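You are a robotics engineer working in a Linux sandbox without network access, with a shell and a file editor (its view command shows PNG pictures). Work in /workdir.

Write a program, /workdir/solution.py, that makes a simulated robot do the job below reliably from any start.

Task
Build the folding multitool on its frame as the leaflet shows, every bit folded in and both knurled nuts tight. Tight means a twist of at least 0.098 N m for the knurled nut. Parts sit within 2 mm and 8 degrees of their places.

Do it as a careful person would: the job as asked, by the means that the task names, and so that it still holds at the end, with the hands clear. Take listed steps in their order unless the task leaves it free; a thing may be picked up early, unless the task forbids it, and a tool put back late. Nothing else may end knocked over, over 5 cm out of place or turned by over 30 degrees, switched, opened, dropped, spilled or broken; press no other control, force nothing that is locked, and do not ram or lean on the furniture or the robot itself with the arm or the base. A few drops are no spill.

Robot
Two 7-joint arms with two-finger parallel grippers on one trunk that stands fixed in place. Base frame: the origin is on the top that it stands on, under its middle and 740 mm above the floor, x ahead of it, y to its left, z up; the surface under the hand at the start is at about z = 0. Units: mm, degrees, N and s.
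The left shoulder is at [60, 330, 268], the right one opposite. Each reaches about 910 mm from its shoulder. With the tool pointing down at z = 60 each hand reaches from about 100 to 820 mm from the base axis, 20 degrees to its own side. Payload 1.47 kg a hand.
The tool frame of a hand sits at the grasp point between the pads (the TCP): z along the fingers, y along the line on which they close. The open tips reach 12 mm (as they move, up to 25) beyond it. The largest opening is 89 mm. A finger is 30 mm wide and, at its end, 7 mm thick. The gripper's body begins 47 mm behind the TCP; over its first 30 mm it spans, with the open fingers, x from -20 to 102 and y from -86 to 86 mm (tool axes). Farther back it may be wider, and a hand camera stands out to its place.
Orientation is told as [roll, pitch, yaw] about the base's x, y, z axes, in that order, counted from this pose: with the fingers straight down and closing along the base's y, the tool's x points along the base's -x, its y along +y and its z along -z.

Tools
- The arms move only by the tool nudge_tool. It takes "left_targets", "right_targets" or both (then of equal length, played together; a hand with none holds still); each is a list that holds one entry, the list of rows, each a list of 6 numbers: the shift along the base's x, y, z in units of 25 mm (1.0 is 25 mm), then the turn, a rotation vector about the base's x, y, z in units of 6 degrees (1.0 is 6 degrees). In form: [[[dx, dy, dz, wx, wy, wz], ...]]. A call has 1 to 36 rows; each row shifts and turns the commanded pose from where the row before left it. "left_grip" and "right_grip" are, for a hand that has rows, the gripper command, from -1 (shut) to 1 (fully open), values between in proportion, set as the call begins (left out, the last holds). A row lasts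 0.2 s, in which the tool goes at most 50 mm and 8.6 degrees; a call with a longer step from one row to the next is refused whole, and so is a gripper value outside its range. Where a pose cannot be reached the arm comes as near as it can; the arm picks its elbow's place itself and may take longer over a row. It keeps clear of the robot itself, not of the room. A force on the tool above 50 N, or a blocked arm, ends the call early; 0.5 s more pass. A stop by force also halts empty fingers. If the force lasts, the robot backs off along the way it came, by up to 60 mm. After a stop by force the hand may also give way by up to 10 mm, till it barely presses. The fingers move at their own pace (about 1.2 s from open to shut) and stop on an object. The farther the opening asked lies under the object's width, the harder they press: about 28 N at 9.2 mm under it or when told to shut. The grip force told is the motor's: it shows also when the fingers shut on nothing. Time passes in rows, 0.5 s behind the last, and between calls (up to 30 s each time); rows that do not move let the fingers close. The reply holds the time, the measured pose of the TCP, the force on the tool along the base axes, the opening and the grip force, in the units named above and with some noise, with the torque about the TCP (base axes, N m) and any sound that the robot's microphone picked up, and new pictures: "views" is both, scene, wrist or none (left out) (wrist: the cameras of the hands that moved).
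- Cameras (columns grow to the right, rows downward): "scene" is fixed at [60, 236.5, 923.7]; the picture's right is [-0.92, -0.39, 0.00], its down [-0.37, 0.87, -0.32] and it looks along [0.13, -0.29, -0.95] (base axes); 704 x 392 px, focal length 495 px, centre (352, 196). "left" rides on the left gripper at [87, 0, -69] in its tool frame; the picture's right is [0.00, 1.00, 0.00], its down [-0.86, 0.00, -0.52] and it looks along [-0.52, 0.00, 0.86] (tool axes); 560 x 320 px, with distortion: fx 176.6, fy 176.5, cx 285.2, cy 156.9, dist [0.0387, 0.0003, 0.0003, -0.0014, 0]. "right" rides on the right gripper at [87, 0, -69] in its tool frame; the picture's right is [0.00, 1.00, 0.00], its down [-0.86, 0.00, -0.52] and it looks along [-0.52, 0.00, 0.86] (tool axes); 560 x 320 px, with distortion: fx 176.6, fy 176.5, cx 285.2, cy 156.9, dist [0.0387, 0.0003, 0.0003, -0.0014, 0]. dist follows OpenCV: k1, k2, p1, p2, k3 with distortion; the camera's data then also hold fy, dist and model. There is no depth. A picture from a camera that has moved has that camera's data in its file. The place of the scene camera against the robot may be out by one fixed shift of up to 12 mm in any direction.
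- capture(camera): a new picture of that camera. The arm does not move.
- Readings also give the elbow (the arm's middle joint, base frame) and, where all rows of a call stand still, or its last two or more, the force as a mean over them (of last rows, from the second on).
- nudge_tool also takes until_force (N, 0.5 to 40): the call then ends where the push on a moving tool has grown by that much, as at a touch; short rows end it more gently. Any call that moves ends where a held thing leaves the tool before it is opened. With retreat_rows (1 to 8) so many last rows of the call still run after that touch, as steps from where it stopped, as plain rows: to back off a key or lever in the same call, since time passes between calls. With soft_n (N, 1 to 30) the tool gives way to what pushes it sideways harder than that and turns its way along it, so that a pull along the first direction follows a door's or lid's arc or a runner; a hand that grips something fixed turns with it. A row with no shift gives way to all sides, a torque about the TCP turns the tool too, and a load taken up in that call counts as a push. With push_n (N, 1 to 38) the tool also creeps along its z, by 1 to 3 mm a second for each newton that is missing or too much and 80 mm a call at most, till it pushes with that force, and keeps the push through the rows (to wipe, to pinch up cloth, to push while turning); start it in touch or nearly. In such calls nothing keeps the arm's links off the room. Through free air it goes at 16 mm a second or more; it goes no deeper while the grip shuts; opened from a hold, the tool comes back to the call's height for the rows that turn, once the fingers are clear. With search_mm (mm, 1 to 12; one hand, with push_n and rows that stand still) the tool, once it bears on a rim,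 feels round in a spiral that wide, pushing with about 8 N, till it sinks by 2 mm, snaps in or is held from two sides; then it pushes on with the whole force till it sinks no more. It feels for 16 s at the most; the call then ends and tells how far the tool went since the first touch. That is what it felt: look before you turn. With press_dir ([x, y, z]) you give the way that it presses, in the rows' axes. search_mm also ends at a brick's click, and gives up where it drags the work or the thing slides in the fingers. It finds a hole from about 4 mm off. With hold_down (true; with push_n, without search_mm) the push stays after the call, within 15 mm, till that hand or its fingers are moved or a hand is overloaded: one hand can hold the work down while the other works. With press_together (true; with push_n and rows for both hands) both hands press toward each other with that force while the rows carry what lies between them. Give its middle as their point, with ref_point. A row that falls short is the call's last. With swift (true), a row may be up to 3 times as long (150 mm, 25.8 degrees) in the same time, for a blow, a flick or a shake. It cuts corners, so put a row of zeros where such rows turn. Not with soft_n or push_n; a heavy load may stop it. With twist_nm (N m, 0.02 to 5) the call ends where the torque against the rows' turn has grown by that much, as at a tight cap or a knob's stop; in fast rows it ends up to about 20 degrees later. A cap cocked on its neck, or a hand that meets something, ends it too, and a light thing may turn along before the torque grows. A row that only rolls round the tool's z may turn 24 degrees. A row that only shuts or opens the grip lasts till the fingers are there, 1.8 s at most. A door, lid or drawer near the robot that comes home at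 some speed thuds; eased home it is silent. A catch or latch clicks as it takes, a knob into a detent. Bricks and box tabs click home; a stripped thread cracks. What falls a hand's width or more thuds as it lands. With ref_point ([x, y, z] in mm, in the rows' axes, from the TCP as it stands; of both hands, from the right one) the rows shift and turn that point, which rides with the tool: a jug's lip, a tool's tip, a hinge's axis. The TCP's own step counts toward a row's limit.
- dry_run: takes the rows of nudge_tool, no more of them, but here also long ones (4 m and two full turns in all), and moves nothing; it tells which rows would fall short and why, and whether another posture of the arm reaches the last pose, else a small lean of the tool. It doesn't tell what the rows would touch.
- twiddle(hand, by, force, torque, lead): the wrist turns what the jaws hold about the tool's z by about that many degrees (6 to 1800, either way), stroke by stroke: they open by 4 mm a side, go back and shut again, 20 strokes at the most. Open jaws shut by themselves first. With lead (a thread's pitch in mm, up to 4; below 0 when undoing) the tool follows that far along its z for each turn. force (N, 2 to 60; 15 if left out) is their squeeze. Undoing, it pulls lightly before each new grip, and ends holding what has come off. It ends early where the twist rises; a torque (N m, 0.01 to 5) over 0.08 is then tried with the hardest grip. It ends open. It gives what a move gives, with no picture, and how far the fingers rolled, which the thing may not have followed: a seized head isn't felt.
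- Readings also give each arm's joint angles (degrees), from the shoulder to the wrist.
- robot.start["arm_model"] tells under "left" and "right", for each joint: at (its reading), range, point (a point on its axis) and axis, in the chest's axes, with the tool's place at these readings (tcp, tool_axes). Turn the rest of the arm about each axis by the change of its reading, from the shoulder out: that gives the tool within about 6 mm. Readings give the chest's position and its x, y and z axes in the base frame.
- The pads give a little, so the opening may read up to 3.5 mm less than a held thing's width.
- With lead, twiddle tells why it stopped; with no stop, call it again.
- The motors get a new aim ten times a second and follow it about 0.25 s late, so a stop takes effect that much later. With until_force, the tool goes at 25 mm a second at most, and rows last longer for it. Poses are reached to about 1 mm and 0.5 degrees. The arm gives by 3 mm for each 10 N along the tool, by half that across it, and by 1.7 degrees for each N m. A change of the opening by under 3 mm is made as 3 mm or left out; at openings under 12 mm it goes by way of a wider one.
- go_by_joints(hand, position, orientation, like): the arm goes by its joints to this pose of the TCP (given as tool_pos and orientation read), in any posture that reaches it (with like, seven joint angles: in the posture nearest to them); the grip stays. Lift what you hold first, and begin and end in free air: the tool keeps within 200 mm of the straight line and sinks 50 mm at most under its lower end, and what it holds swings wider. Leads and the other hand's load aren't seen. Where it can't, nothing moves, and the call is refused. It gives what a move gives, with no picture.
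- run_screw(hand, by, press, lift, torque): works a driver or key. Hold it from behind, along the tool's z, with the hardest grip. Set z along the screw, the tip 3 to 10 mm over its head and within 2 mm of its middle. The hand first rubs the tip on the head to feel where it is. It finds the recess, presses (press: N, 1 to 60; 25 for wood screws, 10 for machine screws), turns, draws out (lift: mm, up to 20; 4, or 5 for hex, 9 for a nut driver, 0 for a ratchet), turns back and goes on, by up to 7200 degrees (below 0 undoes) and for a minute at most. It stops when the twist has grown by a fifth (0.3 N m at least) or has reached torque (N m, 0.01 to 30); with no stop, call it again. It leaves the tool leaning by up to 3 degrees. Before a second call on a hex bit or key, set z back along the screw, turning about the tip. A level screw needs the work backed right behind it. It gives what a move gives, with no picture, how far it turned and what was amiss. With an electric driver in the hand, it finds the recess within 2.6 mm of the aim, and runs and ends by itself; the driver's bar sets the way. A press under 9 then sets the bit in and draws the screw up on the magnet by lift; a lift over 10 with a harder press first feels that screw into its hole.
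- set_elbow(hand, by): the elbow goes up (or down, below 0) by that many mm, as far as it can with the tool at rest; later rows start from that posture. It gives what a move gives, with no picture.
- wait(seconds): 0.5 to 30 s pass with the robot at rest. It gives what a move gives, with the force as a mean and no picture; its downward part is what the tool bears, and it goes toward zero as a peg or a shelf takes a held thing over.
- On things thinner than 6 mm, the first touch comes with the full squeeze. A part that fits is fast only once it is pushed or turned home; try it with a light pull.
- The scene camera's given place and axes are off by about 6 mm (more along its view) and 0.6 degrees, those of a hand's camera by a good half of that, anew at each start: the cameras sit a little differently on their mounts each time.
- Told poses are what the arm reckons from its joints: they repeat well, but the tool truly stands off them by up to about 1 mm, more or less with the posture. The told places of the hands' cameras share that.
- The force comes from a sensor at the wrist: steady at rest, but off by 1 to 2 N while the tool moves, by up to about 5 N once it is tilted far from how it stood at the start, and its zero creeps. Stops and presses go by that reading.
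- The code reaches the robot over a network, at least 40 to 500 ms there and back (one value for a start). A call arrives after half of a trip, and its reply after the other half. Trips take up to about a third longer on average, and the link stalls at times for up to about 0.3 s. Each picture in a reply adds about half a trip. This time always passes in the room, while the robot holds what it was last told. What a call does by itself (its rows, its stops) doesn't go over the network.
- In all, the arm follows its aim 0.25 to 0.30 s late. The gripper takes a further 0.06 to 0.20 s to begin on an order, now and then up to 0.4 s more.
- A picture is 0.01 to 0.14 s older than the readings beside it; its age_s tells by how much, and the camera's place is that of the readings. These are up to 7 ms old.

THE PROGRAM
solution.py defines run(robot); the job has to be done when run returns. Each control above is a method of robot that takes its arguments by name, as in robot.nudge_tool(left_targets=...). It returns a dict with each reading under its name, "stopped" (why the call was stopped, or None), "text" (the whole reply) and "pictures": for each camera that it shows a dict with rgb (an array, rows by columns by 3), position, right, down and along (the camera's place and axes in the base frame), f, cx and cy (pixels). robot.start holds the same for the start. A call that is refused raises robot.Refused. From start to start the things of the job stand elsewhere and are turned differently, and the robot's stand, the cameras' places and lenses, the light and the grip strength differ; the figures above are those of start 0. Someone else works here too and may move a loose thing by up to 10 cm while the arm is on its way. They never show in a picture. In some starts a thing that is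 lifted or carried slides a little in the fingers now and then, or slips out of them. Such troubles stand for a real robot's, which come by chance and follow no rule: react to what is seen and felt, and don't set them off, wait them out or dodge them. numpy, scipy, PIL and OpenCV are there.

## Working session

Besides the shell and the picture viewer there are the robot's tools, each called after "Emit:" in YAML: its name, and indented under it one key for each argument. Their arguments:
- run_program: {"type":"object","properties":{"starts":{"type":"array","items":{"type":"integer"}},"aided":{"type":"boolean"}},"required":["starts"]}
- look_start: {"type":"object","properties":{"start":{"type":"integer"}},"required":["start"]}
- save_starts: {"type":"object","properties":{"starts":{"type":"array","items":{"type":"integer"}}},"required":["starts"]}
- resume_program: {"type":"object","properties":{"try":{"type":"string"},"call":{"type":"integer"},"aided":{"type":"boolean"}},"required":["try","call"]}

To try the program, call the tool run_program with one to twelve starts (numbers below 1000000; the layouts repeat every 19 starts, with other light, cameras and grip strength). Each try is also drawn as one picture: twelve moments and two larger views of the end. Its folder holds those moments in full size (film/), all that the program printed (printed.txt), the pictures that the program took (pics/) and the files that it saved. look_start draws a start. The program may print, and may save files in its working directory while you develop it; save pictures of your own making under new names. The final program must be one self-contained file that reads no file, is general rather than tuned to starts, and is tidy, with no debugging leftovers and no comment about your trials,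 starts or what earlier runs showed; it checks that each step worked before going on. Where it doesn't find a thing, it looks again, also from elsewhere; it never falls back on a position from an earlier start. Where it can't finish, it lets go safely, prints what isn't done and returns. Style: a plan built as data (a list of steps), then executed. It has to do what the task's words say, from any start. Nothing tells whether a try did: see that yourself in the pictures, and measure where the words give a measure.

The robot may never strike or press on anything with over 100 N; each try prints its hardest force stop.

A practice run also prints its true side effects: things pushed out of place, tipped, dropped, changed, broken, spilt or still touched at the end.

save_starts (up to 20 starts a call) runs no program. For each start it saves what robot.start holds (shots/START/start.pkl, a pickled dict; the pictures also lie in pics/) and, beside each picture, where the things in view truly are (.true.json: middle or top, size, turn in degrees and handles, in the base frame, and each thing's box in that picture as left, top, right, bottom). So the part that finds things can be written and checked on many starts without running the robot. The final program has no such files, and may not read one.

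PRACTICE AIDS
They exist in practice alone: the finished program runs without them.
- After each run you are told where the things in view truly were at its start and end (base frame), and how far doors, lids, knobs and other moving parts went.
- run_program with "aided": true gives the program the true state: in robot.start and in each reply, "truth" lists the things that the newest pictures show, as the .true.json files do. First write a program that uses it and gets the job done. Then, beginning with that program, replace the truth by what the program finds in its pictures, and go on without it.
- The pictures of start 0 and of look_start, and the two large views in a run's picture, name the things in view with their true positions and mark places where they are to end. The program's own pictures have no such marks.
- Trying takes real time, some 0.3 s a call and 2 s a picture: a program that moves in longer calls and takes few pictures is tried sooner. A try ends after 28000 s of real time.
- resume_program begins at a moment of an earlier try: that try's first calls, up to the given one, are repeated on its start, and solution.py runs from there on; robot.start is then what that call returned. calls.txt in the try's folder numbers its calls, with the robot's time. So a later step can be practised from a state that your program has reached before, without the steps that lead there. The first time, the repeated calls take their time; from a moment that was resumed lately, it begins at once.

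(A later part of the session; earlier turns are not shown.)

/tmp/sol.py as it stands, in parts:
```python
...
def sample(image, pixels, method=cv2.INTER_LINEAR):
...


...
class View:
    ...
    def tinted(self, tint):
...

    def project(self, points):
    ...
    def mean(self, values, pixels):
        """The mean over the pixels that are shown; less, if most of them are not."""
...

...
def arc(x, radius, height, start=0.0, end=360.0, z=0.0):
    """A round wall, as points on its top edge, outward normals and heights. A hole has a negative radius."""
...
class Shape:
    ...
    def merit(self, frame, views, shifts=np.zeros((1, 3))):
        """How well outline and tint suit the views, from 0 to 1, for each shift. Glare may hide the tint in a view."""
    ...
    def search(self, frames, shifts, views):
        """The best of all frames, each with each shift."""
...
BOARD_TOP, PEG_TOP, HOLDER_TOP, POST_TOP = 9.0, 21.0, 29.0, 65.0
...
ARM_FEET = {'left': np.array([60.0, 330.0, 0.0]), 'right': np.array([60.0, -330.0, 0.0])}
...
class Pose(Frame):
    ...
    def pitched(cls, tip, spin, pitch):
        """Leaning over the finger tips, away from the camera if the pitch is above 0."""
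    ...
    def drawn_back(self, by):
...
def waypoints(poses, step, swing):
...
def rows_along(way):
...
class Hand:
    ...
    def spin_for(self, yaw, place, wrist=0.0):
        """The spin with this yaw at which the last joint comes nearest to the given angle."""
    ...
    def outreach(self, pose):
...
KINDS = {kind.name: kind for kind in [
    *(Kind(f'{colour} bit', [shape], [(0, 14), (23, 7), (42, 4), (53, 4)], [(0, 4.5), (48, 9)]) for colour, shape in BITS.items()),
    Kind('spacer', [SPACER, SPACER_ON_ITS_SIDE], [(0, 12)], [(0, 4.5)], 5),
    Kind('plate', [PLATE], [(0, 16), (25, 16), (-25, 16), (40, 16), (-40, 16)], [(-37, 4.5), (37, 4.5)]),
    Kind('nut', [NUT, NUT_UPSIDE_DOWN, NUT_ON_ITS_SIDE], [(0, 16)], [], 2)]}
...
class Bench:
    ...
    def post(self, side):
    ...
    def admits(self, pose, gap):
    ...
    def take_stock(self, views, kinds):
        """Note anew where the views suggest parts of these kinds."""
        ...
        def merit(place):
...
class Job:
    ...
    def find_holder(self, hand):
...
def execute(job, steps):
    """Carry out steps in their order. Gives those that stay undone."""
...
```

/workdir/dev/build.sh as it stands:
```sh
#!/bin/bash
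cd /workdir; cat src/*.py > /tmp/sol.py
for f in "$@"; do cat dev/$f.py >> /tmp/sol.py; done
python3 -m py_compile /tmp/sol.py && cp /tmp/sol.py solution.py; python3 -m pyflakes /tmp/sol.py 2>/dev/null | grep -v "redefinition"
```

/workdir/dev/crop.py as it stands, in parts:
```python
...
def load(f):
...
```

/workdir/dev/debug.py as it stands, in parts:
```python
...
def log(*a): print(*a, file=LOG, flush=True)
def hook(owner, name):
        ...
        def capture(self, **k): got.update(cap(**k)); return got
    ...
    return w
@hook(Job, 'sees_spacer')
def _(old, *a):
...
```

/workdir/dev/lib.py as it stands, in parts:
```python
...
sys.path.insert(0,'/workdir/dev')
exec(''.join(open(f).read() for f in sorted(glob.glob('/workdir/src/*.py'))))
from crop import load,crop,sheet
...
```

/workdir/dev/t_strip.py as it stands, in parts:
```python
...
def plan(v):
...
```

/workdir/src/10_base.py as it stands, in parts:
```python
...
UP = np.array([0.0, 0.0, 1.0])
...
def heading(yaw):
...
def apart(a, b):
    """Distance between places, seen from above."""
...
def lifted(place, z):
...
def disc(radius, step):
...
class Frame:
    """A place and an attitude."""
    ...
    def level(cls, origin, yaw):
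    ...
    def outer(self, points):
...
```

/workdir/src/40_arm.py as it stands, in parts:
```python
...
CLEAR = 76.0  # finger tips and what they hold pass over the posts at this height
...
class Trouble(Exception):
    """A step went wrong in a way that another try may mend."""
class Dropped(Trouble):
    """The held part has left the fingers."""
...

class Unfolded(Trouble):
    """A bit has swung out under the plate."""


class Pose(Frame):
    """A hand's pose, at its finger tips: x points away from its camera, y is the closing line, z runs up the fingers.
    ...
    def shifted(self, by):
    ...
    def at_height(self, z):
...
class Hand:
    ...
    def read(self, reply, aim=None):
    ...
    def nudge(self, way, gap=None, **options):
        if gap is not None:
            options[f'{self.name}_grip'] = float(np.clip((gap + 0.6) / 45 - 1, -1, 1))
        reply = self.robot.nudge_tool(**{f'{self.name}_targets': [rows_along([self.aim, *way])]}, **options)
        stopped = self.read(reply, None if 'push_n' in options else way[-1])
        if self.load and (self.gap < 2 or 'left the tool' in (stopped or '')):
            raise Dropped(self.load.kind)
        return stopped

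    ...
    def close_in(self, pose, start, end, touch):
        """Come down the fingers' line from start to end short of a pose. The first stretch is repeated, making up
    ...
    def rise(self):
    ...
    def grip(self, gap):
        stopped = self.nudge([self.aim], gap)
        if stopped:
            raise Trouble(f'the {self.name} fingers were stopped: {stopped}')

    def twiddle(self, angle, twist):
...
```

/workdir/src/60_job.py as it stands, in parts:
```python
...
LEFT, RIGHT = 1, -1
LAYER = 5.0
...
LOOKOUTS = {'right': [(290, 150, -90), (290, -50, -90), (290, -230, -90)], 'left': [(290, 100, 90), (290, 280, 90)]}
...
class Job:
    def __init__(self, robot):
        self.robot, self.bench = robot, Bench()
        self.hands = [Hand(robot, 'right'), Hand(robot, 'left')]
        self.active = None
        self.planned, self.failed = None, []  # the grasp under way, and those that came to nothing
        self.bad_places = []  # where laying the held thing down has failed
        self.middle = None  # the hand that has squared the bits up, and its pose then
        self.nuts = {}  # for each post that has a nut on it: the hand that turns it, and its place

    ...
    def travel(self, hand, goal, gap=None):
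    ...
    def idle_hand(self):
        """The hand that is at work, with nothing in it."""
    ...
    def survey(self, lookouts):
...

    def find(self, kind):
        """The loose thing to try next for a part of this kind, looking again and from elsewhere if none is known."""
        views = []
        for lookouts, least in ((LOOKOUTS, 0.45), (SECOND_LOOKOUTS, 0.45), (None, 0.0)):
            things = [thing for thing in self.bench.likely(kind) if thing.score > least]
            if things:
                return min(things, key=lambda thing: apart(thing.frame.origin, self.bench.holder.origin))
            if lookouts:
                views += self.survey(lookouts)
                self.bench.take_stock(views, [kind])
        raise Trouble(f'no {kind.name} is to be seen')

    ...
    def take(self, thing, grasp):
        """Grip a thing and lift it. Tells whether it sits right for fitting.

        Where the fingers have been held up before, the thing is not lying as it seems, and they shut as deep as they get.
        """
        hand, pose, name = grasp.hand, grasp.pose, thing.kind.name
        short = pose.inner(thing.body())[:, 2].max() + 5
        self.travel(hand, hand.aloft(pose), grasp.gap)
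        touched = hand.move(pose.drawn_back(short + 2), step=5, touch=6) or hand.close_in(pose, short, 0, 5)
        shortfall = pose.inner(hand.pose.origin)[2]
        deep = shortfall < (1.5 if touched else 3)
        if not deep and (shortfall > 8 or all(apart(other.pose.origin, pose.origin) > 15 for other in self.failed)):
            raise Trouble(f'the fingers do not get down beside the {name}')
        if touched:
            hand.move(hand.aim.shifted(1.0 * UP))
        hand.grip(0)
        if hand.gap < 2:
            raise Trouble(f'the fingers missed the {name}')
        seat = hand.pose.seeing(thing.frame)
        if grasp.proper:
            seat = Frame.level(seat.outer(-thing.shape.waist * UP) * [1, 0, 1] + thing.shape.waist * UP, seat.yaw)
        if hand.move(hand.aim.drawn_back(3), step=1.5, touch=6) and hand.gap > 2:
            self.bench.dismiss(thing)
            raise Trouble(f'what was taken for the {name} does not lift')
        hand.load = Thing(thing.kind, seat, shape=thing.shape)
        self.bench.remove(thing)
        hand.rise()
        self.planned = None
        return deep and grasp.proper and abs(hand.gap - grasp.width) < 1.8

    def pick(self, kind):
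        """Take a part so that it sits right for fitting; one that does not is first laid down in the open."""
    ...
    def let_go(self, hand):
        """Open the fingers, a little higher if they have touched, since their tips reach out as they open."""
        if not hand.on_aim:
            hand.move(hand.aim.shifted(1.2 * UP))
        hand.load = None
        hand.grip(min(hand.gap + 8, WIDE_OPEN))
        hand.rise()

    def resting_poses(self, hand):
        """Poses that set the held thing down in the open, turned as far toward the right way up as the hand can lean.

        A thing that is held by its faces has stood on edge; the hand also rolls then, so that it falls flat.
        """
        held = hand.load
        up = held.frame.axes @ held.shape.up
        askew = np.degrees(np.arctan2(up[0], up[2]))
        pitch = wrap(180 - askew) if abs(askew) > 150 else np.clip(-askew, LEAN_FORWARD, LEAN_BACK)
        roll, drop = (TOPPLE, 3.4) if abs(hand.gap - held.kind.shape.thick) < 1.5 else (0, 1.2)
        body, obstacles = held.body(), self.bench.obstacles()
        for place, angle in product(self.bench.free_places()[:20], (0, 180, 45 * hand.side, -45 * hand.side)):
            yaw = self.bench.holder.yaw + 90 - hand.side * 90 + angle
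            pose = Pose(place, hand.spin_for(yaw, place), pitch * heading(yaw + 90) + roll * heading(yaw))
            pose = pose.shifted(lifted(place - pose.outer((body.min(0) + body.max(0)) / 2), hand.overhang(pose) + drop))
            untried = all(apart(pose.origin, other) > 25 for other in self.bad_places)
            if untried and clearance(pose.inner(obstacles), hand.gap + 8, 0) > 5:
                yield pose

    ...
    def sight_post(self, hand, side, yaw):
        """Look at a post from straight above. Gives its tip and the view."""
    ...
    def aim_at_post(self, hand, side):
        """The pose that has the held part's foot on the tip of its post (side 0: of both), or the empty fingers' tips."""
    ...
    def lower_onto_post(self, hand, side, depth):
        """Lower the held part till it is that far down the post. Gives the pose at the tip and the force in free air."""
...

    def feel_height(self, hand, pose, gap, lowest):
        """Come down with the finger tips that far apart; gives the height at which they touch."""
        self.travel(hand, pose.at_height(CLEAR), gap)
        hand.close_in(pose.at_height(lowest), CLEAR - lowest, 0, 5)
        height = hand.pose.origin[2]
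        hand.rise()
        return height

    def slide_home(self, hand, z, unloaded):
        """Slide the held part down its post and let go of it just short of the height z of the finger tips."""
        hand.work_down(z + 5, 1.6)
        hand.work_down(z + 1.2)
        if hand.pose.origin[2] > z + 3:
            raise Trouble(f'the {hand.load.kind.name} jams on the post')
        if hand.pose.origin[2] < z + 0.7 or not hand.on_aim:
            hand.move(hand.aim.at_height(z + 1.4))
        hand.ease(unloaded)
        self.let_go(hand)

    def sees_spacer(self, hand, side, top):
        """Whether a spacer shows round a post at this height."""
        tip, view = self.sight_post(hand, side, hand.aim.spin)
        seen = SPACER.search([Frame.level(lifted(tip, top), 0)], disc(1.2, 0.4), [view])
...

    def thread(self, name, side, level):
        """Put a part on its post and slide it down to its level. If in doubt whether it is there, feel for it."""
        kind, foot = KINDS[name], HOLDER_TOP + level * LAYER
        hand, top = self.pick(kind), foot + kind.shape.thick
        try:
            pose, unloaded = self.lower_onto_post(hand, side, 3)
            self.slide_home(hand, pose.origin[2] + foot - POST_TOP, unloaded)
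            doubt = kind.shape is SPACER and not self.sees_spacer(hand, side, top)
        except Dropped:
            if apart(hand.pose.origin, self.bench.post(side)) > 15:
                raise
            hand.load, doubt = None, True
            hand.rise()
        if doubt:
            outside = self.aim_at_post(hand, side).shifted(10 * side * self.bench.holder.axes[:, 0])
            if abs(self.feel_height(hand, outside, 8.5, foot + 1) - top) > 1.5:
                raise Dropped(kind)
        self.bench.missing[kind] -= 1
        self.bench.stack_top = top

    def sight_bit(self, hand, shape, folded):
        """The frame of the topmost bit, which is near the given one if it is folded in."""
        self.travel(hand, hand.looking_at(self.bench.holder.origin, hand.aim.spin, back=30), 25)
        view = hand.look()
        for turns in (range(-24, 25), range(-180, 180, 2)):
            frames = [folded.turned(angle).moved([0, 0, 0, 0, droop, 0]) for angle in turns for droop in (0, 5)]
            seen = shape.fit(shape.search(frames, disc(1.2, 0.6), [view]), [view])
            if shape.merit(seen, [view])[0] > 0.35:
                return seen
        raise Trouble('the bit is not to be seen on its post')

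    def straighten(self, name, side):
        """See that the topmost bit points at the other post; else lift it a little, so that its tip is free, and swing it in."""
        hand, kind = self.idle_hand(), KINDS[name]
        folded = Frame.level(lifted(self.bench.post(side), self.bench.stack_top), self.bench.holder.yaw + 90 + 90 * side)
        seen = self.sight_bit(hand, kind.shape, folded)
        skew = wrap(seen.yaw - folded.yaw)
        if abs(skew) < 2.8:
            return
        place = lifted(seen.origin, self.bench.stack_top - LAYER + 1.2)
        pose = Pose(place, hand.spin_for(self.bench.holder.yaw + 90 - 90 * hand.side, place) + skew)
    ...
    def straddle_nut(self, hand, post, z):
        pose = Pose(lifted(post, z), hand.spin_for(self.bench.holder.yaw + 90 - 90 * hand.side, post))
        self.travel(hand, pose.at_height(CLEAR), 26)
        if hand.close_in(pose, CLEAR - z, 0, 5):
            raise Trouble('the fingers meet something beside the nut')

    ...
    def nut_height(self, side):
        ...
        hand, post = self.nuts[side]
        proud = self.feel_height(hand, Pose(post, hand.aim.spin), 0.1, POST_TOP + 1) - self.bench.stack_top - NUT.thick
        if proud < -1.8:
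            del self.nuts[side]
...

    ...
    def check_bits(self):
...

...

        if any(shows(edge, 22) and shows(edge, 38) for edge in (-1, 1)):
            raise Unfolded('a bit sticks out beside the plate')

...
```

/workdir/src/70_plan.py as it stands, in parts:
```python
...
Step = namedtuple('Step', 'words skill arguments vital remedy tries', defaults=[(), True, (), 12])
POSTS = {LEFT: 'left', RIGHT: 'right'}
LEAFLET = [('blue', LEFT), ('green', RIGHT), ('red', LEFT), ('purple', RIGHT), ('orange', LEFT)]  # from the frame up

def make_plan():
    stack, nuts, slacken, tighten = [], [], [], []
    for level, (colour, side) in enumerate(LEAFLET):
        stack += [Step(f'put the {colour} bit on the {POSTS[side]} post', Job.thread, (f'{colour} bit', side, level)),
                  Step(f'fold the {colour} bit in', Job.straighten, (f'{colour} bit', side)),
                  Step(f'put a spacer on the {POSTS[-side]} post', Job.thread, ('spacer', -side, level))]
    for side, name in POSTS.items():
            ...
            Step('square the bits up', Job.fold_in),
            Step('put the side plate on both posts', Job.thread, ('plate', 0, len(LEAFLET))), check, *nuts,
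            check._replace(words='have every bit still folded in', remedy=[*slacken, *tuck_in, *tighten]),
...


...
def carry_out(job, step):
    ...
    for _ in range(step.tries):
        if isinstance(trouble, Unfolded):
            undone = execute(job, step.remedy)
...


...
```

View /tmp/m.png

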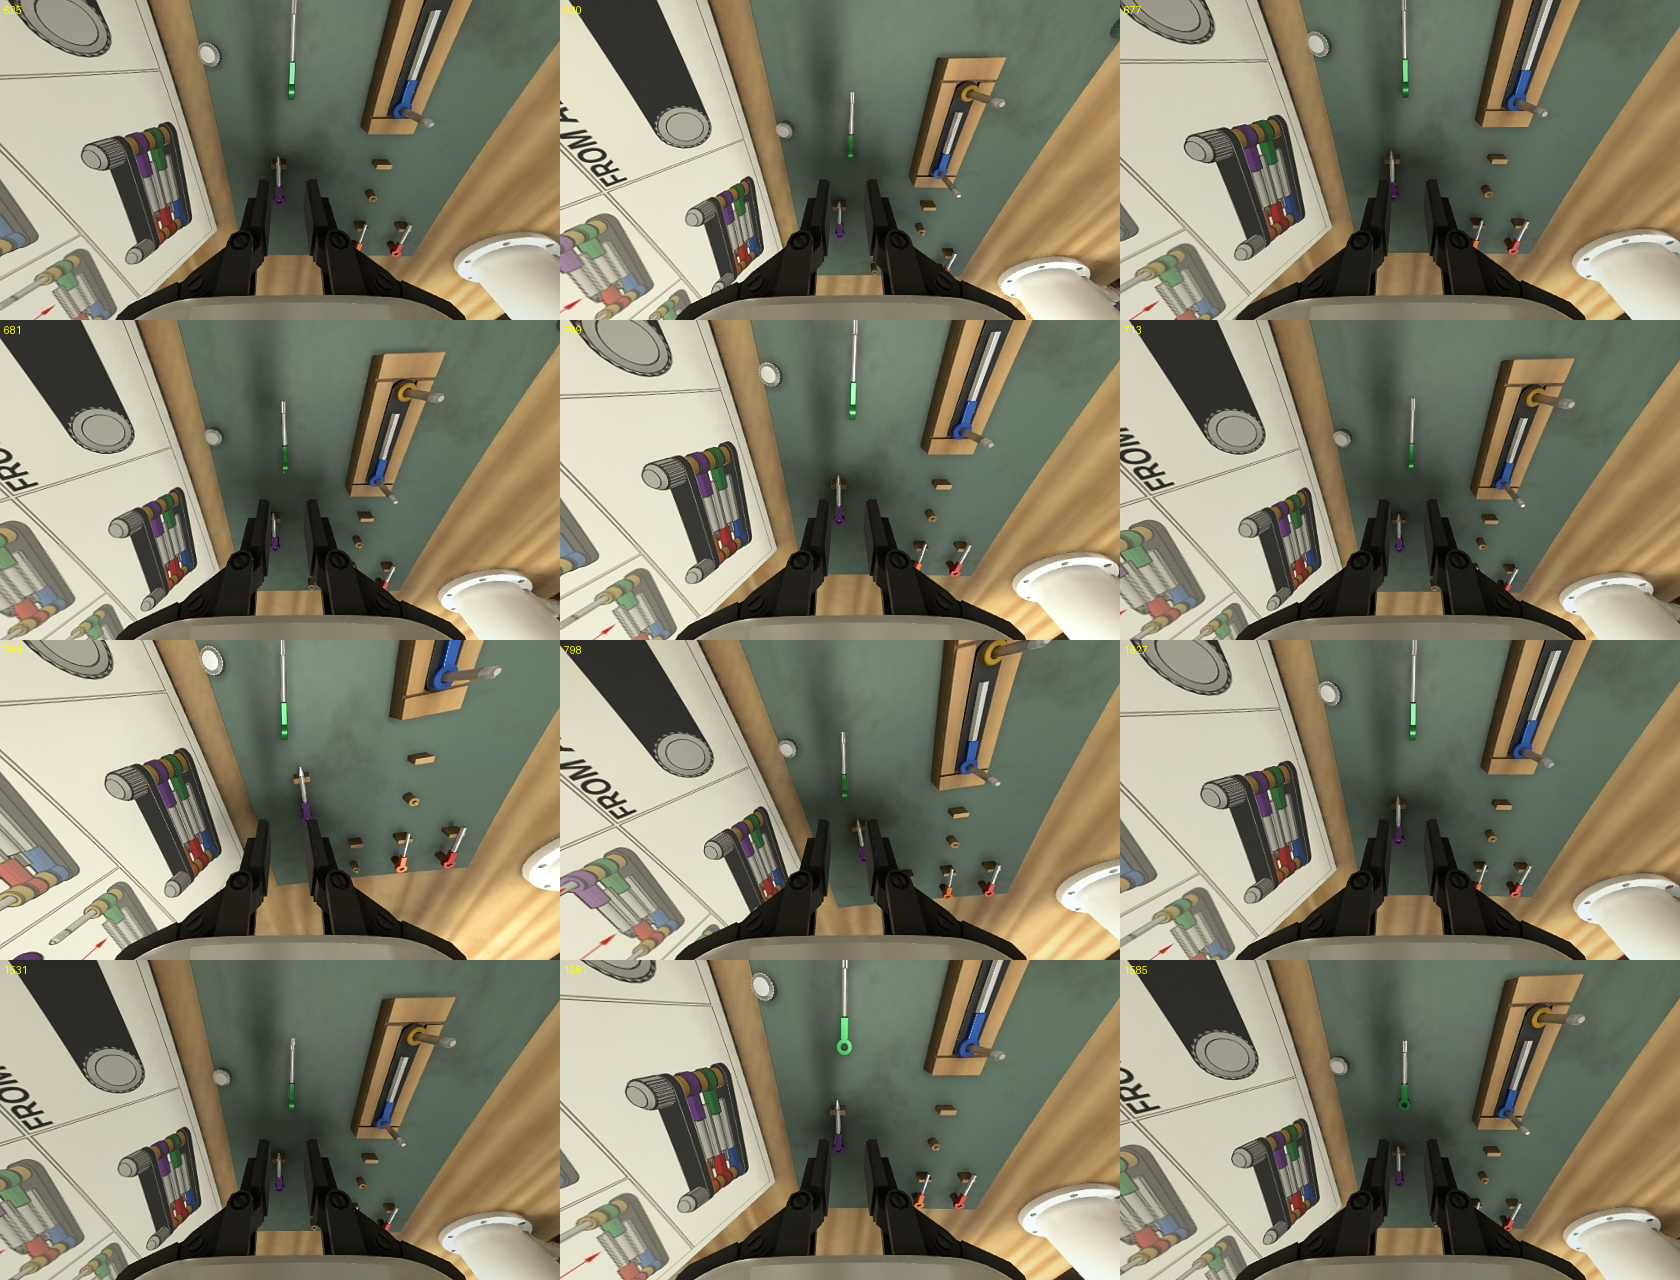

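```bash
cd /workdir; cp -r src /tmp/src_bak4; cat dev/ed.py; cat > /tmp/e1.py <<'E'
import sys; sys.path.insert(0,'/workdir/dev')
from ed import sub, between
E
python3 - <<'E'
import re
def sub(f,a,b):
    s=open('/workdir/src/'+f).read(); assert s.count(a)==1,(a,s.count(a)); open('/workdir/src/'+f,'w').write(s.replace(a,b))
def between(f,a,b,new):
    s=open('/workdir/src/'+f).read(); i=s.index(a); j=s.index(b,i); open('/workdir/src/'+f,'w').write(s[:i]+new+s[j:])
sub('40_arm.py','''class Unfolded(Trouble):
    """A bit has swung out under the plate."""''','''class Fault(Trouble):
    """A check has found something wrong with the work."""''')
sub('40_arm.py','''            raise Dropped(self.load.kind)
''','''            kind, self.load = self.load.kind, None
            raise Dropped(kind)
''')
sub('40_arm.py','''        stopped = self.nudge([self.aim], gap)
        if stopped:
            raise Trouble(f'the {self.name} fingers were stopped: {stopped}')
''','''        if all(self.nudge([self.aim], gap) for _ in range(2)):
            raise Trouble(f'the {self.name} fingers were stopped')
''')
J='60_job.py'
between(J,'    def feel_height(','    def slide_home(','''    def reach_down(self, hand, pose, gap):
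        """Come straight down to a pose with the fingers that far apart. Tells whether they touch something."""
        self.travel(hand, pose.at_height(CLEAR), gap)
        return hand.close_in(pose, CLEAR - pose.origin[2], 0, 5)

    def feel_height(self, hand, pose, gap):
        """The height at which the finger tips touch on their way down to a pose."""
        self.reach_down(hand, pose, gap)
        height = hand.pose.origin[2]
        hand.rise()
        return height

    def feel_width(self, hand, pose, gap):
        """Come down to a pose and shut the fingers. Gives the gap that is left, or the whole one if they are held up."""
        if not self.reach_down(hand, pose, gap):
            hand.grip(0)
        width = hand.gap
        self.let_go(hand)
        return width

''')
between(J,'    def sees_spacer(','    def sight_bit(','''    def thread(self, name, side, level):
        """Put a part on its post and slide it down to its level. One that slips away over the post may still land on it."""
        hand = self.pick(KINDS[name])
        self.doubt = True
        try:
            pose, unloaded = self.lower_onto_post(hand, side, 3)
            self.slide_home(hand, pose.origin[2] + HOLDER_TOP + level * LAYER - POST_TOP, unloaded)
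            self.doubt = False
        except Trouble:
            if hand.load or apart(hand.pose.origin, self.bench.post(side)) > 15:
                raise
            self.let_go(hand)

    def sees_on_post(self, hand, shape, side, top):
        """Whether a part of this shape shows round a post, at this height."""
        tip, view = self.sight_post(hand, side, hand.aim.spin)
        frames = [Frame.level(lifted(tip, top), yaw) for yaw in range(0, max(shape.period, 1), 3)]
        seen = shape.search(frames, disc(1.2, 0.4), [view])
        ring = sample(view.tinted(shape.tint), view.project(seen.outer(arc(0, 4.6, 0)[0])))
        return shape.merit(seen, [view])[0] > 0.55 and ring.mean() > 0.1

    def feels_on_post(self, hand, kind, side, foot):
        """Whether what the fingers find round a post is as high and as wide as a part of this kind."""
        pose = self.aim_at_post(hand, side).shifted(10 * side * self.bench.holder.axes[:, 0]).at_height(foot + 1.2)
        width = kind.holds[0][1]
        return (abs(self.feel_height(hand, pose, 8.5) - foot - kind.shape.thick) < 1.5
                and abs(self.feel_width(hand, pose, width + 10) - width) < 2.5)

    def check_fitted(self, name, side, level):
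        """See that a part is on its post; if in doubt, feel for it."""
        hand, kind, foot = self.idle_hand(), KINDS[name], HOLDER_TOP + level * LAYER
        top = foot + kind.shape.thick
        doubt = self.doubt or (side and not self.sees_on_post(hand, kind.shape, side, top))
        if doubt and not self.feels_on_post(hand, kind, side or LEFT, foot):
            self.look_for(kind)
            raise Fault(f'the {name} is not on its post')
        self.bench.missing[kind] -= 1
        self.bench.stack_top = top

''')
sub(J,'''        self.middle = None  #''','''        self.doubt = False  # whether the last part left the fingers before it was home
        self.middle = None  #''')
sub(J,'''    def find(self, kind):''','''    def look_for(self, kind):
        self.bench.take_stock(self.survey(LOOKOUTS), [kind])

    def find(self, kind):''')
sub(J,'''            hand.load = None
            hand.rise()
            self.bench.take_stock(self.survey(LOOKOUTS), [trouble.kind])
''','''            hand.rise()
            self.look_for(trouble.kind)
''')
sub(J,'''        self.travel(hand, pose.at_height(CLEAR), 26)
        if hand.close_in(pose, CLEAR - z, 0, 5):
''','''        if self.reach_down(hand, pose, 26):
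''')
sub(J,'''self.feel_height(hand, Pose(post, hand.aim.spin), 0.1, POST_TOP + 1) -''','''self.feel_height(hand, Pose(lifted(post, POST_TOP + 1), hand.aim.spin), 0.1) -''')
sub(J,"raise Unfolded(","raise Fault(")
sub(J,"if abs(hand.gap - held.kind.shape.thick) < 1.5 else","if hand.gap < held.kind.holds[0][1] - 4 else")
sub(J,"A thing that is held by its faces has stood on edge; the hand also rolls then, so that it falls flat.","A thing that feels too narrow may have stood on edge; the hand also rolls then, so that it falls flat.")
P='70_plan.py'
sub(P,"isinstance(trouble, Unfolded)","isinstance(trouble, Fault)")
sub(P,'''def make_plan():
''','''def fitting(words, *arguments):
    put = Step(words, Job.thread, arguments)
    return put, put._replace(skill=Job.check_fitted, remedy=[put])


def make_plan():
''')
sub(P,"[Step(f'put the {colour} bit on the {POSTS[side]} post', Job.thread, (f'{colour} bit', side, level)),","[*fitting(f'put the {colour} bit on the {POSTS[side]} post', f'{colour} bit', side, level),")
sub(P,"Step(f'put a spacer on the {POSTS[-side]} post', Job.thread, ('spacer', -side, level))]","*fitting(f'put a spacer on the {POSTS[-side]} post', 'spacer', -side, level)]")
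sub(P,"Step('put the side plate on both posts', Job.thread, ('plate', 0, len(LEAFLET))),","*fitting('put the side plate on both posts', 'plate', 0, len(LEAFLET)),")
s=open('/workdir/dev/debug.py').read()
s=s.replace("@hook(Job, 'sees_spacer')","@hook(Job, 'sees_on_post')")+'''@hook(Job, 'feel_width')
def _(old, *a):
    r = old(*a); log('WIDTH', r); return r
'''
open('/workdir/dev/debug.py','w').write(s)
E
grep -n "Dropped\|\.load" src/60_job.py | head -50
python3 - <<'E'
import glob
for s,pics in ((135,(321,)),(142,(220,))):
    caps=[l.split() for l in open(f'/workdir/runs/049_start{s}/calls.txt') if 'capture' in l]
    P=sorted(int(f.split('/')[-1].split('_')[0]) for f in glob.glob(f'/workdir/runs/049_start{s}/pics/*.png'))[3:]
    print(len(caps),len(P),[caps[P.index(p)] for p in pics])
E
```

```text
def sub(f,*pairs):
    s=open(f).read()
    for a,b in zip(pairs[::2],pairs[1::2]):
        assert s.count(a)==1,(f,a,s.count(a))
        s=s.replace(a,b)
    open(f,'w').write(s)
def between(f,a,b,new):
    s=open(f).read(); i=s.index(a); j=s.index(b,i) if b else len(s)
    open(f,'w').write(s[:i]+new+s[j:])
82:            if hand.load:
99:        if not hand.load and hand.gap < WIDE_OPEN - 3:
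284:        hand.load = Thing(thing.kind, seat, shape=thing.shape)
304:        hand.load = None
313:        held = hand.load
329:        held = hand.load
363:        held = hand.load
377:        held = hand.load
402:            raise Trouble(f'the {hand.load.kind.name} does not go onto the post')
430:            raise Trouble(f'the {hand.load.kind.name} jams on the post')
445:            if hand.load or apart(hand.pose.origin, self.bench.post(side)) > 15:
540:        post = self.lower_onto_post(hand, side, 1.0)[0].carrying(hand.load.frame).origin
541:        hand.load = None
567:            raise Dropped(KINDS['nut'])
619:        if isinstance(trouble, Dropped):
622:        elif hand.load:
202 202 [['285', '324.3', 's', 'capture']]
46 46 [['189', '241.8', 's', 'capture']]
```

```bash
cd /workdir; cat > dev/exp17.py <<'E'

def reach_map(job):
    foot = ARM_FEET['right']
    for hand in job.hands:
        job.travel(hand, Pose((300, -250, 130), hand.spin_for(0 if hand.side < 0 else 90, np.array([300, -250, 130]))), 27)
        for pitch in (-32, -20, 25, 40, 55, 65):
            row = []
            for yaw in range(-180, 180, 30):
                def pose_at(r):
                    tip = lifted(foot + r * heading(10), 1)
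                    p = Pose.pitched(tip, hand.spin_for(yaw, tip), pitch)
                    p = p.shifted(-p.axes @ [15 * np.sign(pitch), 0, 0])
                    return p
                p = pose_at(90)
                if hand.outreach(p) < 120 or (p.outer(285 * UP) - p.origin)[0] < -60: row.append('  .  '); continue
                def why(r):
                    p = pose_at(r); rows = rows_along(waypoints([hand.aim, p.drawn_back(70).shifted([60, 0, 30]), p], 120.0, 45.0))
                    t = job.robot.dry_run(**{f'{hand.name}_targets': [rows]})['text']
                    return '' if 'every row is in reach' in t else t
                t = why(110)
                if t: row.append(' >110'); log('MAP', hand.name, pitch, yaw, 110, t[:200]); continue
                lo, hi, last = 46, 110, ''
                for _ in range(4):
                    mid = (lo + hi) / 2; t = why(mid)
                    if t: lo, last = mid, t
                    else: hi = mid
                log('MAP', hand.name, pitch, yaw, hi, 'admits', [r for r in range(50, 111, 5) if job.bench.admits(pose_at(r), 27)][:1], 'out %.0f' % hand.outreach(pose_at(hi)), last[:200])
                row.append('%5.0f' % hi)
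            print(hand.name, '%4d' % pitch, *row)
@hook(globals(), 'run')
def _(old, robot):
  try:
    job = Job(robot); plan = make_plan(); t = robot.start['t']
    if t < 1:
        execute(job, plan[:1]); job.find_holder(job.hands[0]); reach_map(job); return
    execute(job, plan[:2])
    if t > 300:
        job.bench.missing[KINDS['blue bit']] = 0; job.bench.missing[KINDS['spacer']] = 4; job.bench.stack_top = 34
        STATE['picks'] = 0
        print([s.words for s in execute(job, [s._replace(tries=1) for s in plan[7:10]])])
    else:
        job.doubt = True
        execute(job, plan[3:6])
        job.doubt = True
        execute(job, plan[6:7])
        print('blue', job.feels_on_post(job.active, KINDS['blue bit'], 1, 29))
  except Exception: log(traceback.format_exc()); print(traceback.format_exc()[-700:])
E
dev/build.sh debug exp17
```

```text
(no output)
```

Emit:
run_program:
  starts: [139]
  aided: true

```text
start 139: the program ran to its end; ended at 68 s after 242 calls; force stops 0; side effects: none; picture: runs/050_start139/film.png
truly, at the start (base frame, mm): blue hex bit middle [355.0, 214.0, 24.0], turned -90.0 degrees; brass spacer middle [245.0, -115.0, 24.0], turned -90.0 degrees; green star bit middle [300.0, 114.0, 24.0], turned -90.0 degrees; brass spacer middle [245.0, -160.0, 24.0], turned -90.0 degrees; red hex bit middle [245.0, 213.0, 24.0], turned -90.0 degrees; brass spacer middle [245.0, -205.0, 24.0], turned -90.0 degrees; purple cross bit middle [410.0, 114.0, 24.0], turned -90.0 degrees; brass spacer middle [293.0, -115.0, 24.0], turned -90.0 degrees; orange hex bit middle [300.0, 214.0, 24.0], turned -90.0 degrees; brass spacer middle [293.0, -160.0, 24.0], turned -90.0 degrees; black side plate middle [405.0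, -165.0, 23.0], turned -90.0 degrees; knurled nut middle [231.0, 42.0, 14.0], turned 29.0 degrees; knurled nut middle [178.0, -268.0, 5.0], turned 71.0 degrees; multitool frame middle [310.0, -5.0, 45.0], turned -90.0 degrees; multitool job board middle [335.0, -5.0, 14.0], turned -90.0 degrees; multitool leaflet middle [601.0, -35.0, 133.0], turned -89.0 degrees
truly, at the end (base frame, mm): blue hex bit middle [355.0, 214.0, 24.0], turned -90.0 degrees; brass spacer middle [245.0, -115.0, 24.0], turned -90.0 degrees; green star bit middle [300.0, 114.0, 24.0], turned -90.0 degrees; brass spacer middle [245.0, -160.0, 24.0], turned -90.0 degrees; red hex bit middle [245.0, 213.0, 24.0], turned -90.0 degrees; brass spacer middle [245.0, -205.0, 24.0], turned -90.0 degrees; purple cross bit middle [410.0, 114.0, 24.0], turned -90.0 degrees; brass spacer middle [293.0, -115.0, 24.0], turned -90.0 degrees; orange hex bit middle [300.0, 214.0, 24.0], turned -90.0 degrees; brass spacer middle [293.0, -160.0, 24.0], turned -90.0 degrees; black side plate middle [405.0, -165.0, 23.0], turned -90.0 degrees; knurled nut middle [231.0, 42.0, 14.0], turned 29.0 degrees; knurled nut middle [178.0, -268.0, 5.0], turned 71.0 degrees; multitool frame middle [310.0, -5.0, 45.0], turned -90.0 degrees; multitool job board middle [335.0, -5.0, 14.0], turned -90.0 degrees; multitool leaflet middle [601.0, -35.0, 133.0], turned -89.0 degrees
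right  -32   102   102   110  >110   .     .     .     .     .    >110  >110   110
right  -20   110   110  >110  >110   .     .     .     .     .     .    >110  >110
right   25   .     .     .    >110  >110  >110  >110  >110  >110  >110   .     .  
right   40   .     .     .    >110  >110   106   102   102   110  >110   .     .  
right   55   .     .     .    >110   106   102    94    98   106   110   .     .  
right   65   .     .     .    >110   106   102    94    94   102   106   .     .  
left  -32  >110   106   110  >110   .     .     .     .     .    >110  >110  >110
left  -20   110   110  >110  >110  >110   .     .     .    >110  >110  >110  >110
left   25   .     .     .    >110  >110  >110  >110  >110  >110  >110   .     .  
left   40   .     .     .    >110  >110  >110  >110   102   110  >110   .     .  
left   55   .     .     .    >110  >110  >110  >110    98   106   110   .     .  
left   65   .     .     .    >110  >110  >110  >110    94   102   106   .     .
```

Emit:
resume_program:
  try: "049_start142"
  call: 189
  aided: true

```text
start 142: the program ran to its end; ended at 242 s after 0 calls; force stops 0; side effects: none; picture: runs/051_start142/film.png
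truly, at the start (base frame, mm): blue hex bit middle [305.0, 163.0, 24.0], turned -90.0 degrees; green star bit middle [250.0, 63.0, 24.0], turned -90.0 degrees; red hex bit middle [195.0, 163.0, 24.0], turned -90.0 degrees; purple cross bit middle [360.0, 63.0, 24.0], turned -90.0 degrees; brass spacer middle [243.0, -165.0, 24.0], turned -90.0 degrees; orange hex bit middle [250.0, 163.0, 24.0], turned -90.0 degrees; brass spacer middle [243.0, -210.0, 24.0], turned -90.0 degrees; black side plate middle [355.0, -215.0, 23.0], turned -90.0 degrees; knurled nut middle [8.0, -117.0, 5.0], turned 162.0 degrees; multitool leaflet middle [545.0, -35.0, 133.0], turned -89.0 degrees; multitool frame middle [260.0, -55.0, 45.0], turned -90.0 degrees; multitool job board middle [285.0, -55.0, 14.0], turned -90.0 degrees
truly, at the end (base frame, mm): blue hex bit middle [256.0, -47.0, 32.0], turned 107.0 degrees; brass spacer middle [195.0, -165.0, 24.0], turned -90.0 degrees; green star bit middle [250.0, 63.0, 24.0], turned -90.0 degrees; brass spacer middle [195.0, -210.0, 24.0], turned -90.0 degrees; red hex bit middle [195.0, 163.0, 24.0], turned -90.0 degrees; brass spacer middle [195.0, -255.0, 24.0], turned -90.0 degrees; purple cross bit middle [360.0, 63.0, 24.0], turned -90.0 degrees; brass spacer middle [243.0, -165.0, 24.0], turned -90.0 degrees; orange hex bit middle [250.0, 163.0, 24.0], turned -90.0 degrees; brass spacer middle [243.0, -210.0, 24.0], turned -90.0 degrees; black side plate middle [355.0, -215.0, 23.0], turned -90.0 degrees; knurled nut middle [118.0, -175.0, 5.0], turned -43.0 degrees; knurled nut middle [8.0, -117.0, 5.0], turned 162.0 degrees; multitool frame middle [260.0, -55.0, 45.0], turned -90.0 degrees; multitool job board middle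 [285.0, -55.0, 14.0], turned -90.0 degrees; multitool leaflet middle [545.0, -35.0, 133.0], turned -89.0 degrees
Job(robot); plan = make_plan(); t = robot.start['t']
  File "solution.py", line 1659, in <lambda>
    new = lambda *a, **k: f(old, *a, **k)
                          ~^^^^^^^^^^^^^^
  File "solution.py", line 1702, in _
    def _(old, j, robot): STATE['job'] = j; old(j, robot)
                                            ~~~^^^^^^^^^^
  File "solution.py", line 971, in __init__
    self.hands = [Hand(robot, 'right'), Hand(robot, 'left')]
                  ~~~~^^^^^^^^^^^^^^^^
  File "solution.py", line 569, in __init__
    self.camera = self.pose.seeing(camera_frame(robot.start['pictures'][name]))
                                                ~~~~~~~~~~~~~~~~~~~~~~~^^^^^^
KeyError: 'right'
```

Emit:
resume_program:
  try: "049_start135"
  call: 285
  aided: true

```text
start 135: the program ran to its end; ended at 324 s after 0 calls; force stops 0; side effects: none; picture: runs/052_start135/film.png
truly, at the start (base frame, mm): blue hex bit middle [355.0, 264.0, 24.0], turned -90.0 degrees; brass spacer middle [245.0, -65.0, 24.0], turned -90.0 degrees; green star bit middle [300.0, 164.0, 24.0], turned -90.0 degrees; brass spacer middle [245.0, -110.0, 24.0], turned -90.0 degrees; red hex bit middle [245.0, 263.0, 24.0], turned -90.0 degrees; brass spacer middle [245.0, -155.0, 24.0], turned -90.0 degrees; purple cross bit middle [410.0, 164.0, 24.0], turned -90.0 degrees; brass spacer middle [293.0, -65.0, 24.0], turned -90.0 degrees; orange hex bit middle [300.0, 264.0, 24.0], turned -90.0 degrees; brass spacer middle [293.0, -110.0, 24.0], turned -90.0 degrees; black side plate middle [405.0, -115.0, 23.0], turned -90.0 degrees; knurled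 nut middle [461.0, 45.0, 14.0], turned -85.0 degrees; knurled nut middle [205.0, -31.0, 14.0], turned 86.0 degrees; multitool frame middle [310.0, 45.0, 45.0], turned -90.0 degrees; multitool leaflet middle [597.0, 56.0, 133.0], turned -90.0 degrees; multitool job board middle [335.0, 45.0, 14.0], turned -90.0 degrees
truly, at the end (base frame, mm): blue hex bit middle [311.0, 56.0, 32.0], turned -89.0 degrees; green star bit middle [398.0, 42.0, 13.0], turned -85.0 degrees; brass spacer middle [245.0, -110.0, 24.0], turned -90.0 degrees; red hex bit middle [245.0, 264.0, 24.0], turned -90.0 degrees; brass spacer middle [245.0, -155.0, 24.0], turned -90.0 degrees; purple cross bit middle [410.0, 164.0, 24.0], turned -90.0 degrees; brass spacer middle [310.0, 8.0, 32.0], turned -91.0 degrees; orange hex bit middle [300.0, 264.0, 24.0], turned -90.0 degrees; knurled nut middle [461.0, 45.0, 14.0], turned -85.0 degrees; multitool frame middle [310.0, 45.0, 45.0], turned -90.0 degrees; multitool job board middle [335.0, 45.0, 14.0], turned -90.0 degrees; multitool leaflet middle [597.0, 56.0, 133.0], turned -90.0 degrees
Job(robot); plan = make_plan(); t = robot.start['t']
  File "solution.py", line 1659, in <lambda>
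    new = lambda *a, **k: f(old, *a, **k)
                          ~^^^^^^^^^^^^^^
  File "solution.py", line 1702, in _
    def _(old, j, robot): STATE['job'] = j; old(j, robot)
                                            ~~~^^^^^^^^^^
  File "solution.py", line 971, in __init__
    self.hands = [Hand(robot, 'right'), Hand(robot, 'left')]
                  ~~~~^^^^^^^^^^^^^^^^
  File "solution.py", line 569, in __init__
    self.camera = self.pose.seeing(camera_frame(robot.start['pictures'][name]))
                                                ~~~~~~~~~~~~~~~~~~~~~~~^^^^^^
KeyError: 'right'
```

```bash
cd /workdir; python3 - <<'E'
s=open('dev/exp17.py').read()
s=s.replace("    job = Job(robot); plan","    for n in ('left', 'right'): robot.start.setdefault('pictures', {})[n] = robot.capture(camera=n)['pictures'][n]\n    job = Job(robot); plan")
open('dev/exp17.py','w').write(s)
E
dev/build.sh debug exp17; grep MAP runs/050_start139/log.txt | grep -v " 110 [lr]" | cut -c1-190 | head -30; python3 - <<'E'
import glob,json
P=sorted((int(f.split('/')[-1].split('_')[0]),f) for f in glob.glob('/workdir/runs/049_start139/pics/*.json'))
for n,f in P[68:100]:
    d=json.load(open(f)); print(f.split('/')[-1][:-5],[round(x) for x in d['position']],end='; ')
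E
```

```text
MAP right -32 -180 102.0 admits [75] out 239 right hand would fall short: row 7 (row 7: the arm would meet the robot's body; short by 10.0 mm and 0.0 degrees; no clear posture reaches the la
MAP right -32 -150 102.0 admits [80] out 237 right hand would fall short: row 7 (row 7: the arm would meet the robot's body; short by 18.0 mm and 0.0 degrees; no clear posture reaches the la
MAP right -32 -120 110 admits [80] out 225 right hand would fall short: row 6 (row 6: the arm would meet the robot's body; short by 15.0 mm and 0.0 degrees; no clear posture reaches the last
MAP right -32 150 110 admits [85] out 234 right hand would fall short: row 8 (row 8: the arm would meet the robot's body; short by 7.0 mm and 0.0 degrees; no clear posture reaches the last p
MAP right -20 -180 110 admits [80] out 193 right hand would fall short: row 7 (row 7: the arm would meet the robot's body; short by 20.0 mm and 0.0 degrees; another posture of the arm reache
MAP right -20 -150 110 admits [85] out 190 right hand would fall short: row 6 (row 6: the arm would meet the robot's body; short by 6.0 mm and 0.0 degrees; no clear posture reaches the last 
MAP right 40 -30 106.0 admits [95] out 262 right hand would fall short: row 4 (row 4: the arm would meet the robot's body; short by 16.0 mm and 0.0 degrees; no clear posture reaches the last
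MAP right 40 0 102.0 admits [95] out 273 right hand would fall short: row 3 (row 3: the arm would meet the robot's body; short by 4.0 mm and 0.0 degrees; no clear posture reaches the last po
MAP right 40 30 102.0 admits [95] out 270 right hand would fall short: row 11 (row 11: the arm would meet the robot's body; short by 7.0 mm and 0.0 degrees; no clear posture reaches the last
MAP right 40 60 110 admits [90] out 257 right hand would fall short: row 10 (row 10: the arm would meet the robot's body; short by 9.0 mm and 0.0 degrees; no clear posture reaches the last p
MAP right 55 -60 106.0 admits [75] out 279 right hand would fall short: row 5 (row 5: the arm would meet the robot's body; short by 13.0 mm and 0.0 degrees; no clear posture reaches the last
MAP right 55 -30 102.0 admits [75] out 310 right hand would fall short: row 4 (row 4: the arm would meet the robot's body; short by 14.0 mm and 0.0 degrees; no clear posture reaches the last
MAP right 55 0 94.0 admits [70] out 318 right hand would fall short: row 4 (row 4: the arm would meet the robot's body; short by 16.0 mm and 0.0 degrees; no clear posture reaches the last po
MAP right 55 30 98.0 admits [70] out 319 right hand would fall short: row 11 (row 11: the arm would meet the robot's body; short by 4.0 mm and 0.0 degrees; another posture of the arm reaches
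MAP right 55 60 106.0 admits [75] out 304 right hand would fall short: row 10 (row 10: the arm would meet the robot's body; short by 4.0 mm and 0.0 degrees; no clear posture reaches the last
MAP right 55 90 110 admits [75] out 267 right hand would fall short: row 9 (row 9: the arm would meet the robot's body; short by 6.0 mm and 0.0 degrees; no clear posture reaches the last pos
MAP right 65 -60 106.0 admits [75] out 305 right hand would fall short: row 5 (row 5: the arm would meet the robot's body; short by 8.0 mm and 0.0 degrees; no clear posture reaches the last 
MAP right 65 -30 102.0 admits [75] out 337 right hand would fall short: row 5 (row 5: the arm would meet the robot's body; short by 10.0 mm and 0.0 degrees; no clear posture reaches the last
MAP right 65 0 94.0 admits [65] out 345 right hand would fall short: row 4 (row 4: the arm would meet the robot's body; short by 9.0 mm and 0.0 degrees; another posture of the arm reaches th
MAP right 65 30 94.0 admits [65] out 342 right hand would fall short: row 11 (row 11: the arm would meet the robot's body; short by 11.0 mm and 0.0 degrees; no clear posture reaches the last
MAP right 65 60 102.0 admits [75] out 327 right hand would fall short: row 11 (row 11: the arm would meet the robot's body; short by 10.0 mm and 0.0 degrees; no clear posture reaches the las
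MAP right 65 90 106.0 admits [70] out 290 right hand would fall short: row 9 (row 9: the arm would meet the robot's body; short by 10.0 mm and 0.0 degrees; no clear posture reaches the last 
MAP left -32 -150 106.0 admits [80] out 615 left hand would fall short: row 6 (row 6: the arm would meet the robot's body; short by 8.0 mm and 0.0 degrees; no clear posture reaches the last 
MAP left -32 -120 110 admits [80] out 551 left hand would fall short: row 7 (row 7: the arm would meet the robot's body; short by 12.0 mm and 0.0 degrees; no clear posture reaches the last p
MAP left -20 -180 110 admits [80] out 669 left hand would fall short: row 5 (row 5: the arm would meet the robot's body; short by 4.0 mm and 0.0 degrees; no clear posture reaches the last po
MAP left -20 -150 110 admits [85] out 626 left hand would fall short: row 6 (row 6: the arm would meet the robot's body; short by 9.0 mm and 0.0 degrees; no clear posture reaches the last po
MAP left 40 30 102.0 admits [95] out 610 left hand would fall short: row 5 (row 5: the arm would meet the robot's body; short by 16.0 mm and 0.0 degrees; no clear posture reaches the last po
MAP left 40 60 110 admits [90] out 529 left hand would fall short: row 4 (row 4: the arm would meet the robot's body; short by 8.0 mm and 0.0 degrees; no clear posture reaches the last pose 
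MAP left 55 30 98.0 admits [70] out 605 left hand would fall short: row 5 (row 5: the arm would meet the robot's body; short by 14.0 mm and 0.0 degrees; no clear posture reaches the last pos
MAP left 55 60 106.0 admits [75] out 497 left hand would fall short: row 4 (row 4: the arm would meet the robot's body; short by 12.0 mm and 0.0 degrees; no clear posture reaches the last po
654_right [405, -140, 172]; 658_right [405, -79, 171]; 675_right [310, 31, 172]; 679_right [310, -43, 172]; 696_right [316, 16, 172]; 700_right [302, 17, 172]; 706_right [230, 40, 171]; 711_right [186, 116, 171]; 727_right [310, 31, 171]; 792_left [183, -268, 169]; 796_left [269, -271, 169]; 809_right [195, -270, 190]; 813_right [305, -273, 214]; 838_right [178, -252, 191]; 842_right [119, -156, 214]; 852_right [290, 149, 265]; 856_right [290, -50, 266]; 860_right [289, -231, 265]; 867_left [291, 100, 264]; 872_left [292, 280, 264]; 889_right [162, -312, 190]; 895_right [302, -286, 119]; 920_left [158, -310, 189]; 925_left [259, -264, 213]; 985_right [290, 148, 265]; 989_right [289, -51, 265]; 993_right [291, -231, 266]; 1000_left [291, 100, 264]; 1004_left [291, 280, 264]; 1010_left [350, 100, 264]; 1014_left [350, 329, 264]; 1020_left [230, 171, 263]; 
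```

Emit:
resume_program:
  try: "049_start142"
  call: 189
  aided: true

```text
start 142: the program ran to its end; ended at 668 s after 298 calls; force stops 0; side effects: none; picture: runs/053_start142/film.png
truly, at the start (base frame, mm): blue hex bit middle [305.0, 163.0, 24.0], turned -90.0 degrees; green star bit middle [250.0, 63.0, 24.0], turned -90.0 degrees; red hex bit middle [195.0, 163.0, 24.0], turned -90.0 degrees; purple cross bit middle [360.0, 63.0, 24.0], turned -90.0 degrees; brass spacer middle [243.0, -165.0, 24.0], turned -90.0 degrees; orange hex bit middle [250.0, 163.0, 24.0], turned -90.0 degrees; brass spacer middle [243.0, -210.0, 24.0], turned -90.0 degrees; black side plate middle [355.0, -215.0, 23.0], turned -90.0 degrees; knurled nut middle [8.0, -117.0, 5.0], turned 162.0 degrees; multitool leaflet middle [545.0, -35.0, 133.0], turned -89.0 degrees; multitool frame middle [260.0, -55.0, 45.0], turned -90.0 degrees; multitool job board middle [285.0, -55.0, 14.0], turned -90.0 degrees
truly, at the end (base frame, mm): blue hex bit middle [262.0, -45.0, 32.0], turned -85.0 degrees; green star bit middle [250.0, 63.0, 24.0], turned -90.0 degrees; red hex bit middle [195.0, 163.0, 24.0], turned -90.0 degrees; purple cross bit middle [360.0, 63.0, 24.0], turned -90.0 degrees; brass spacer middle [260.0, -92.0, 32.0], turned -90.0 degrees; orange hex bit middle [250.0, 163.0, 24.0], turned -90.0 degrees; brass spacer middle [243.0, -210.0, 24.0], turned -90.0 degrees; black side plate middle [355.0, -215.0, 23.0], turned -90.0 degrees; knurled nut middle [118.0, -175.0, 5.0], turned -43.0 degrees; knurled nut middle [8.0, -117.0, 5.0], turned 162.0 degrees; multitool frame middle [260.0, -55.0, 45.0], turned -90.0 degrees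; multitool job board middle [285.0, -55.0, 14.0], turned -90.0 degrees; multitool leaflet middle [545.0, -35.0, 133.0], turned -89.0 degrees
put the blue bit on the left post: the blue bit is not on its post
blue True
```

Emit:
resume_program:
  try: "049_start135"
  call: 285
  aided: true

```text
start 135: the program ran to its end; ended at 534 s after 183 calls; force stops 0; side effects: none; picture: runs/054_start135/film.png
truly, at the start (base frame, mm): blue hex bit middle [355.0, 264.0, 24.0], turned -90.0 degrees; brass spacer middle [245.0, -65.0, 24.0], turned -90.0 degrees; green star bit middle [300.0, 164.0, 24.0], turned -90.0 degrees; brass spacer middle [245.0, -110.0, 24.0], turned -90.0 degrees; red hex bit middle [245.0, 263.0, 24.0], turned -90.0 degrees; brass spacer middle [245.0, -155.0, 24.0], turned -90.0 degrees; purple cross bit middle [410.0, 164.0, 24.0], turned -90.0 degrees; brass spacer middle [293.0, -65.0, 24.0], turned -90.0 degrees; orange hex bit middle [300.0, 264.0, 24.0], turned -90.0 degrees; brass spacer middle [293.0, -110.0, 24.0], turned -90.0 degrees; black side plate middle [405.0, -115.0, 23.0], turned -90.0 degrees; knurled nut middle [461.0, 45.0, 14.0], turned -85.0 degrees; knurled nut middle [205.0, -31.0, 14.0], turned 86.0 degrees; multitool frame middle [310.0, 45.0, 45.0], turned -90.0 degrees; multitool leaflet middle [597.0, 56.0, 133.0], turned -90.0 degrees; multitool job board middle [335.0, 45.0, 14.0], turned -90.0 degrees
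truly, at the end (base frame, mm): blue hex bit middle [311.0, 56.0, 32.0], turned -89.0 degrees; brass spacer middle [245.0, -65.0, 24.0], turned -90.0 degrees; green star bit middle [398.0, 49.0, 13.0], turned -92.0 degrees; brass spacer middle [245.0, -110.0, 24.0], turned -90.0 degrees; red hex bit middle [245.0, 264.0, 24.0], turned -90.0 degrees; brass spacer middle [245.0, -155.0, 24.0], turned -90.0 degrees; purple cross bit middle [410.0, 164.0, 24.0], turned -90.0 degrees; brass spacer middle [310.0, 8.0, 32.0], turned -91.0 degrees; orange hex bit middle [300.0, 264.0, 24.0], turned -90.0 degrees; brass spacer middle [293.0, -110.0, 24.0], turned -90.0 degrees; black side plate middle [405.0, -115.0, 23.0], turned -90.0 degrees; knurled nut middle [461.0, 45.0, 14.0], turned -85.0 degrees; knurled nut middle [205.0, -31.0, 14.0], turned 86.0 degrees; multitool frame middle [310.0, 45.0, 45.0], turned -90.0 degrees; multitool job board middle [335.0, 45.0, 14.0], turned -90.0 degrees; multitool leaflet middle [597.0, 56.0, 133.0], turned -90.0 degrees
put the green bit on the right post: the green bit slipped out of the fingers
['put the green bit on the right post', 'put the green bit on the right post', 'fold the green bit in']
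```

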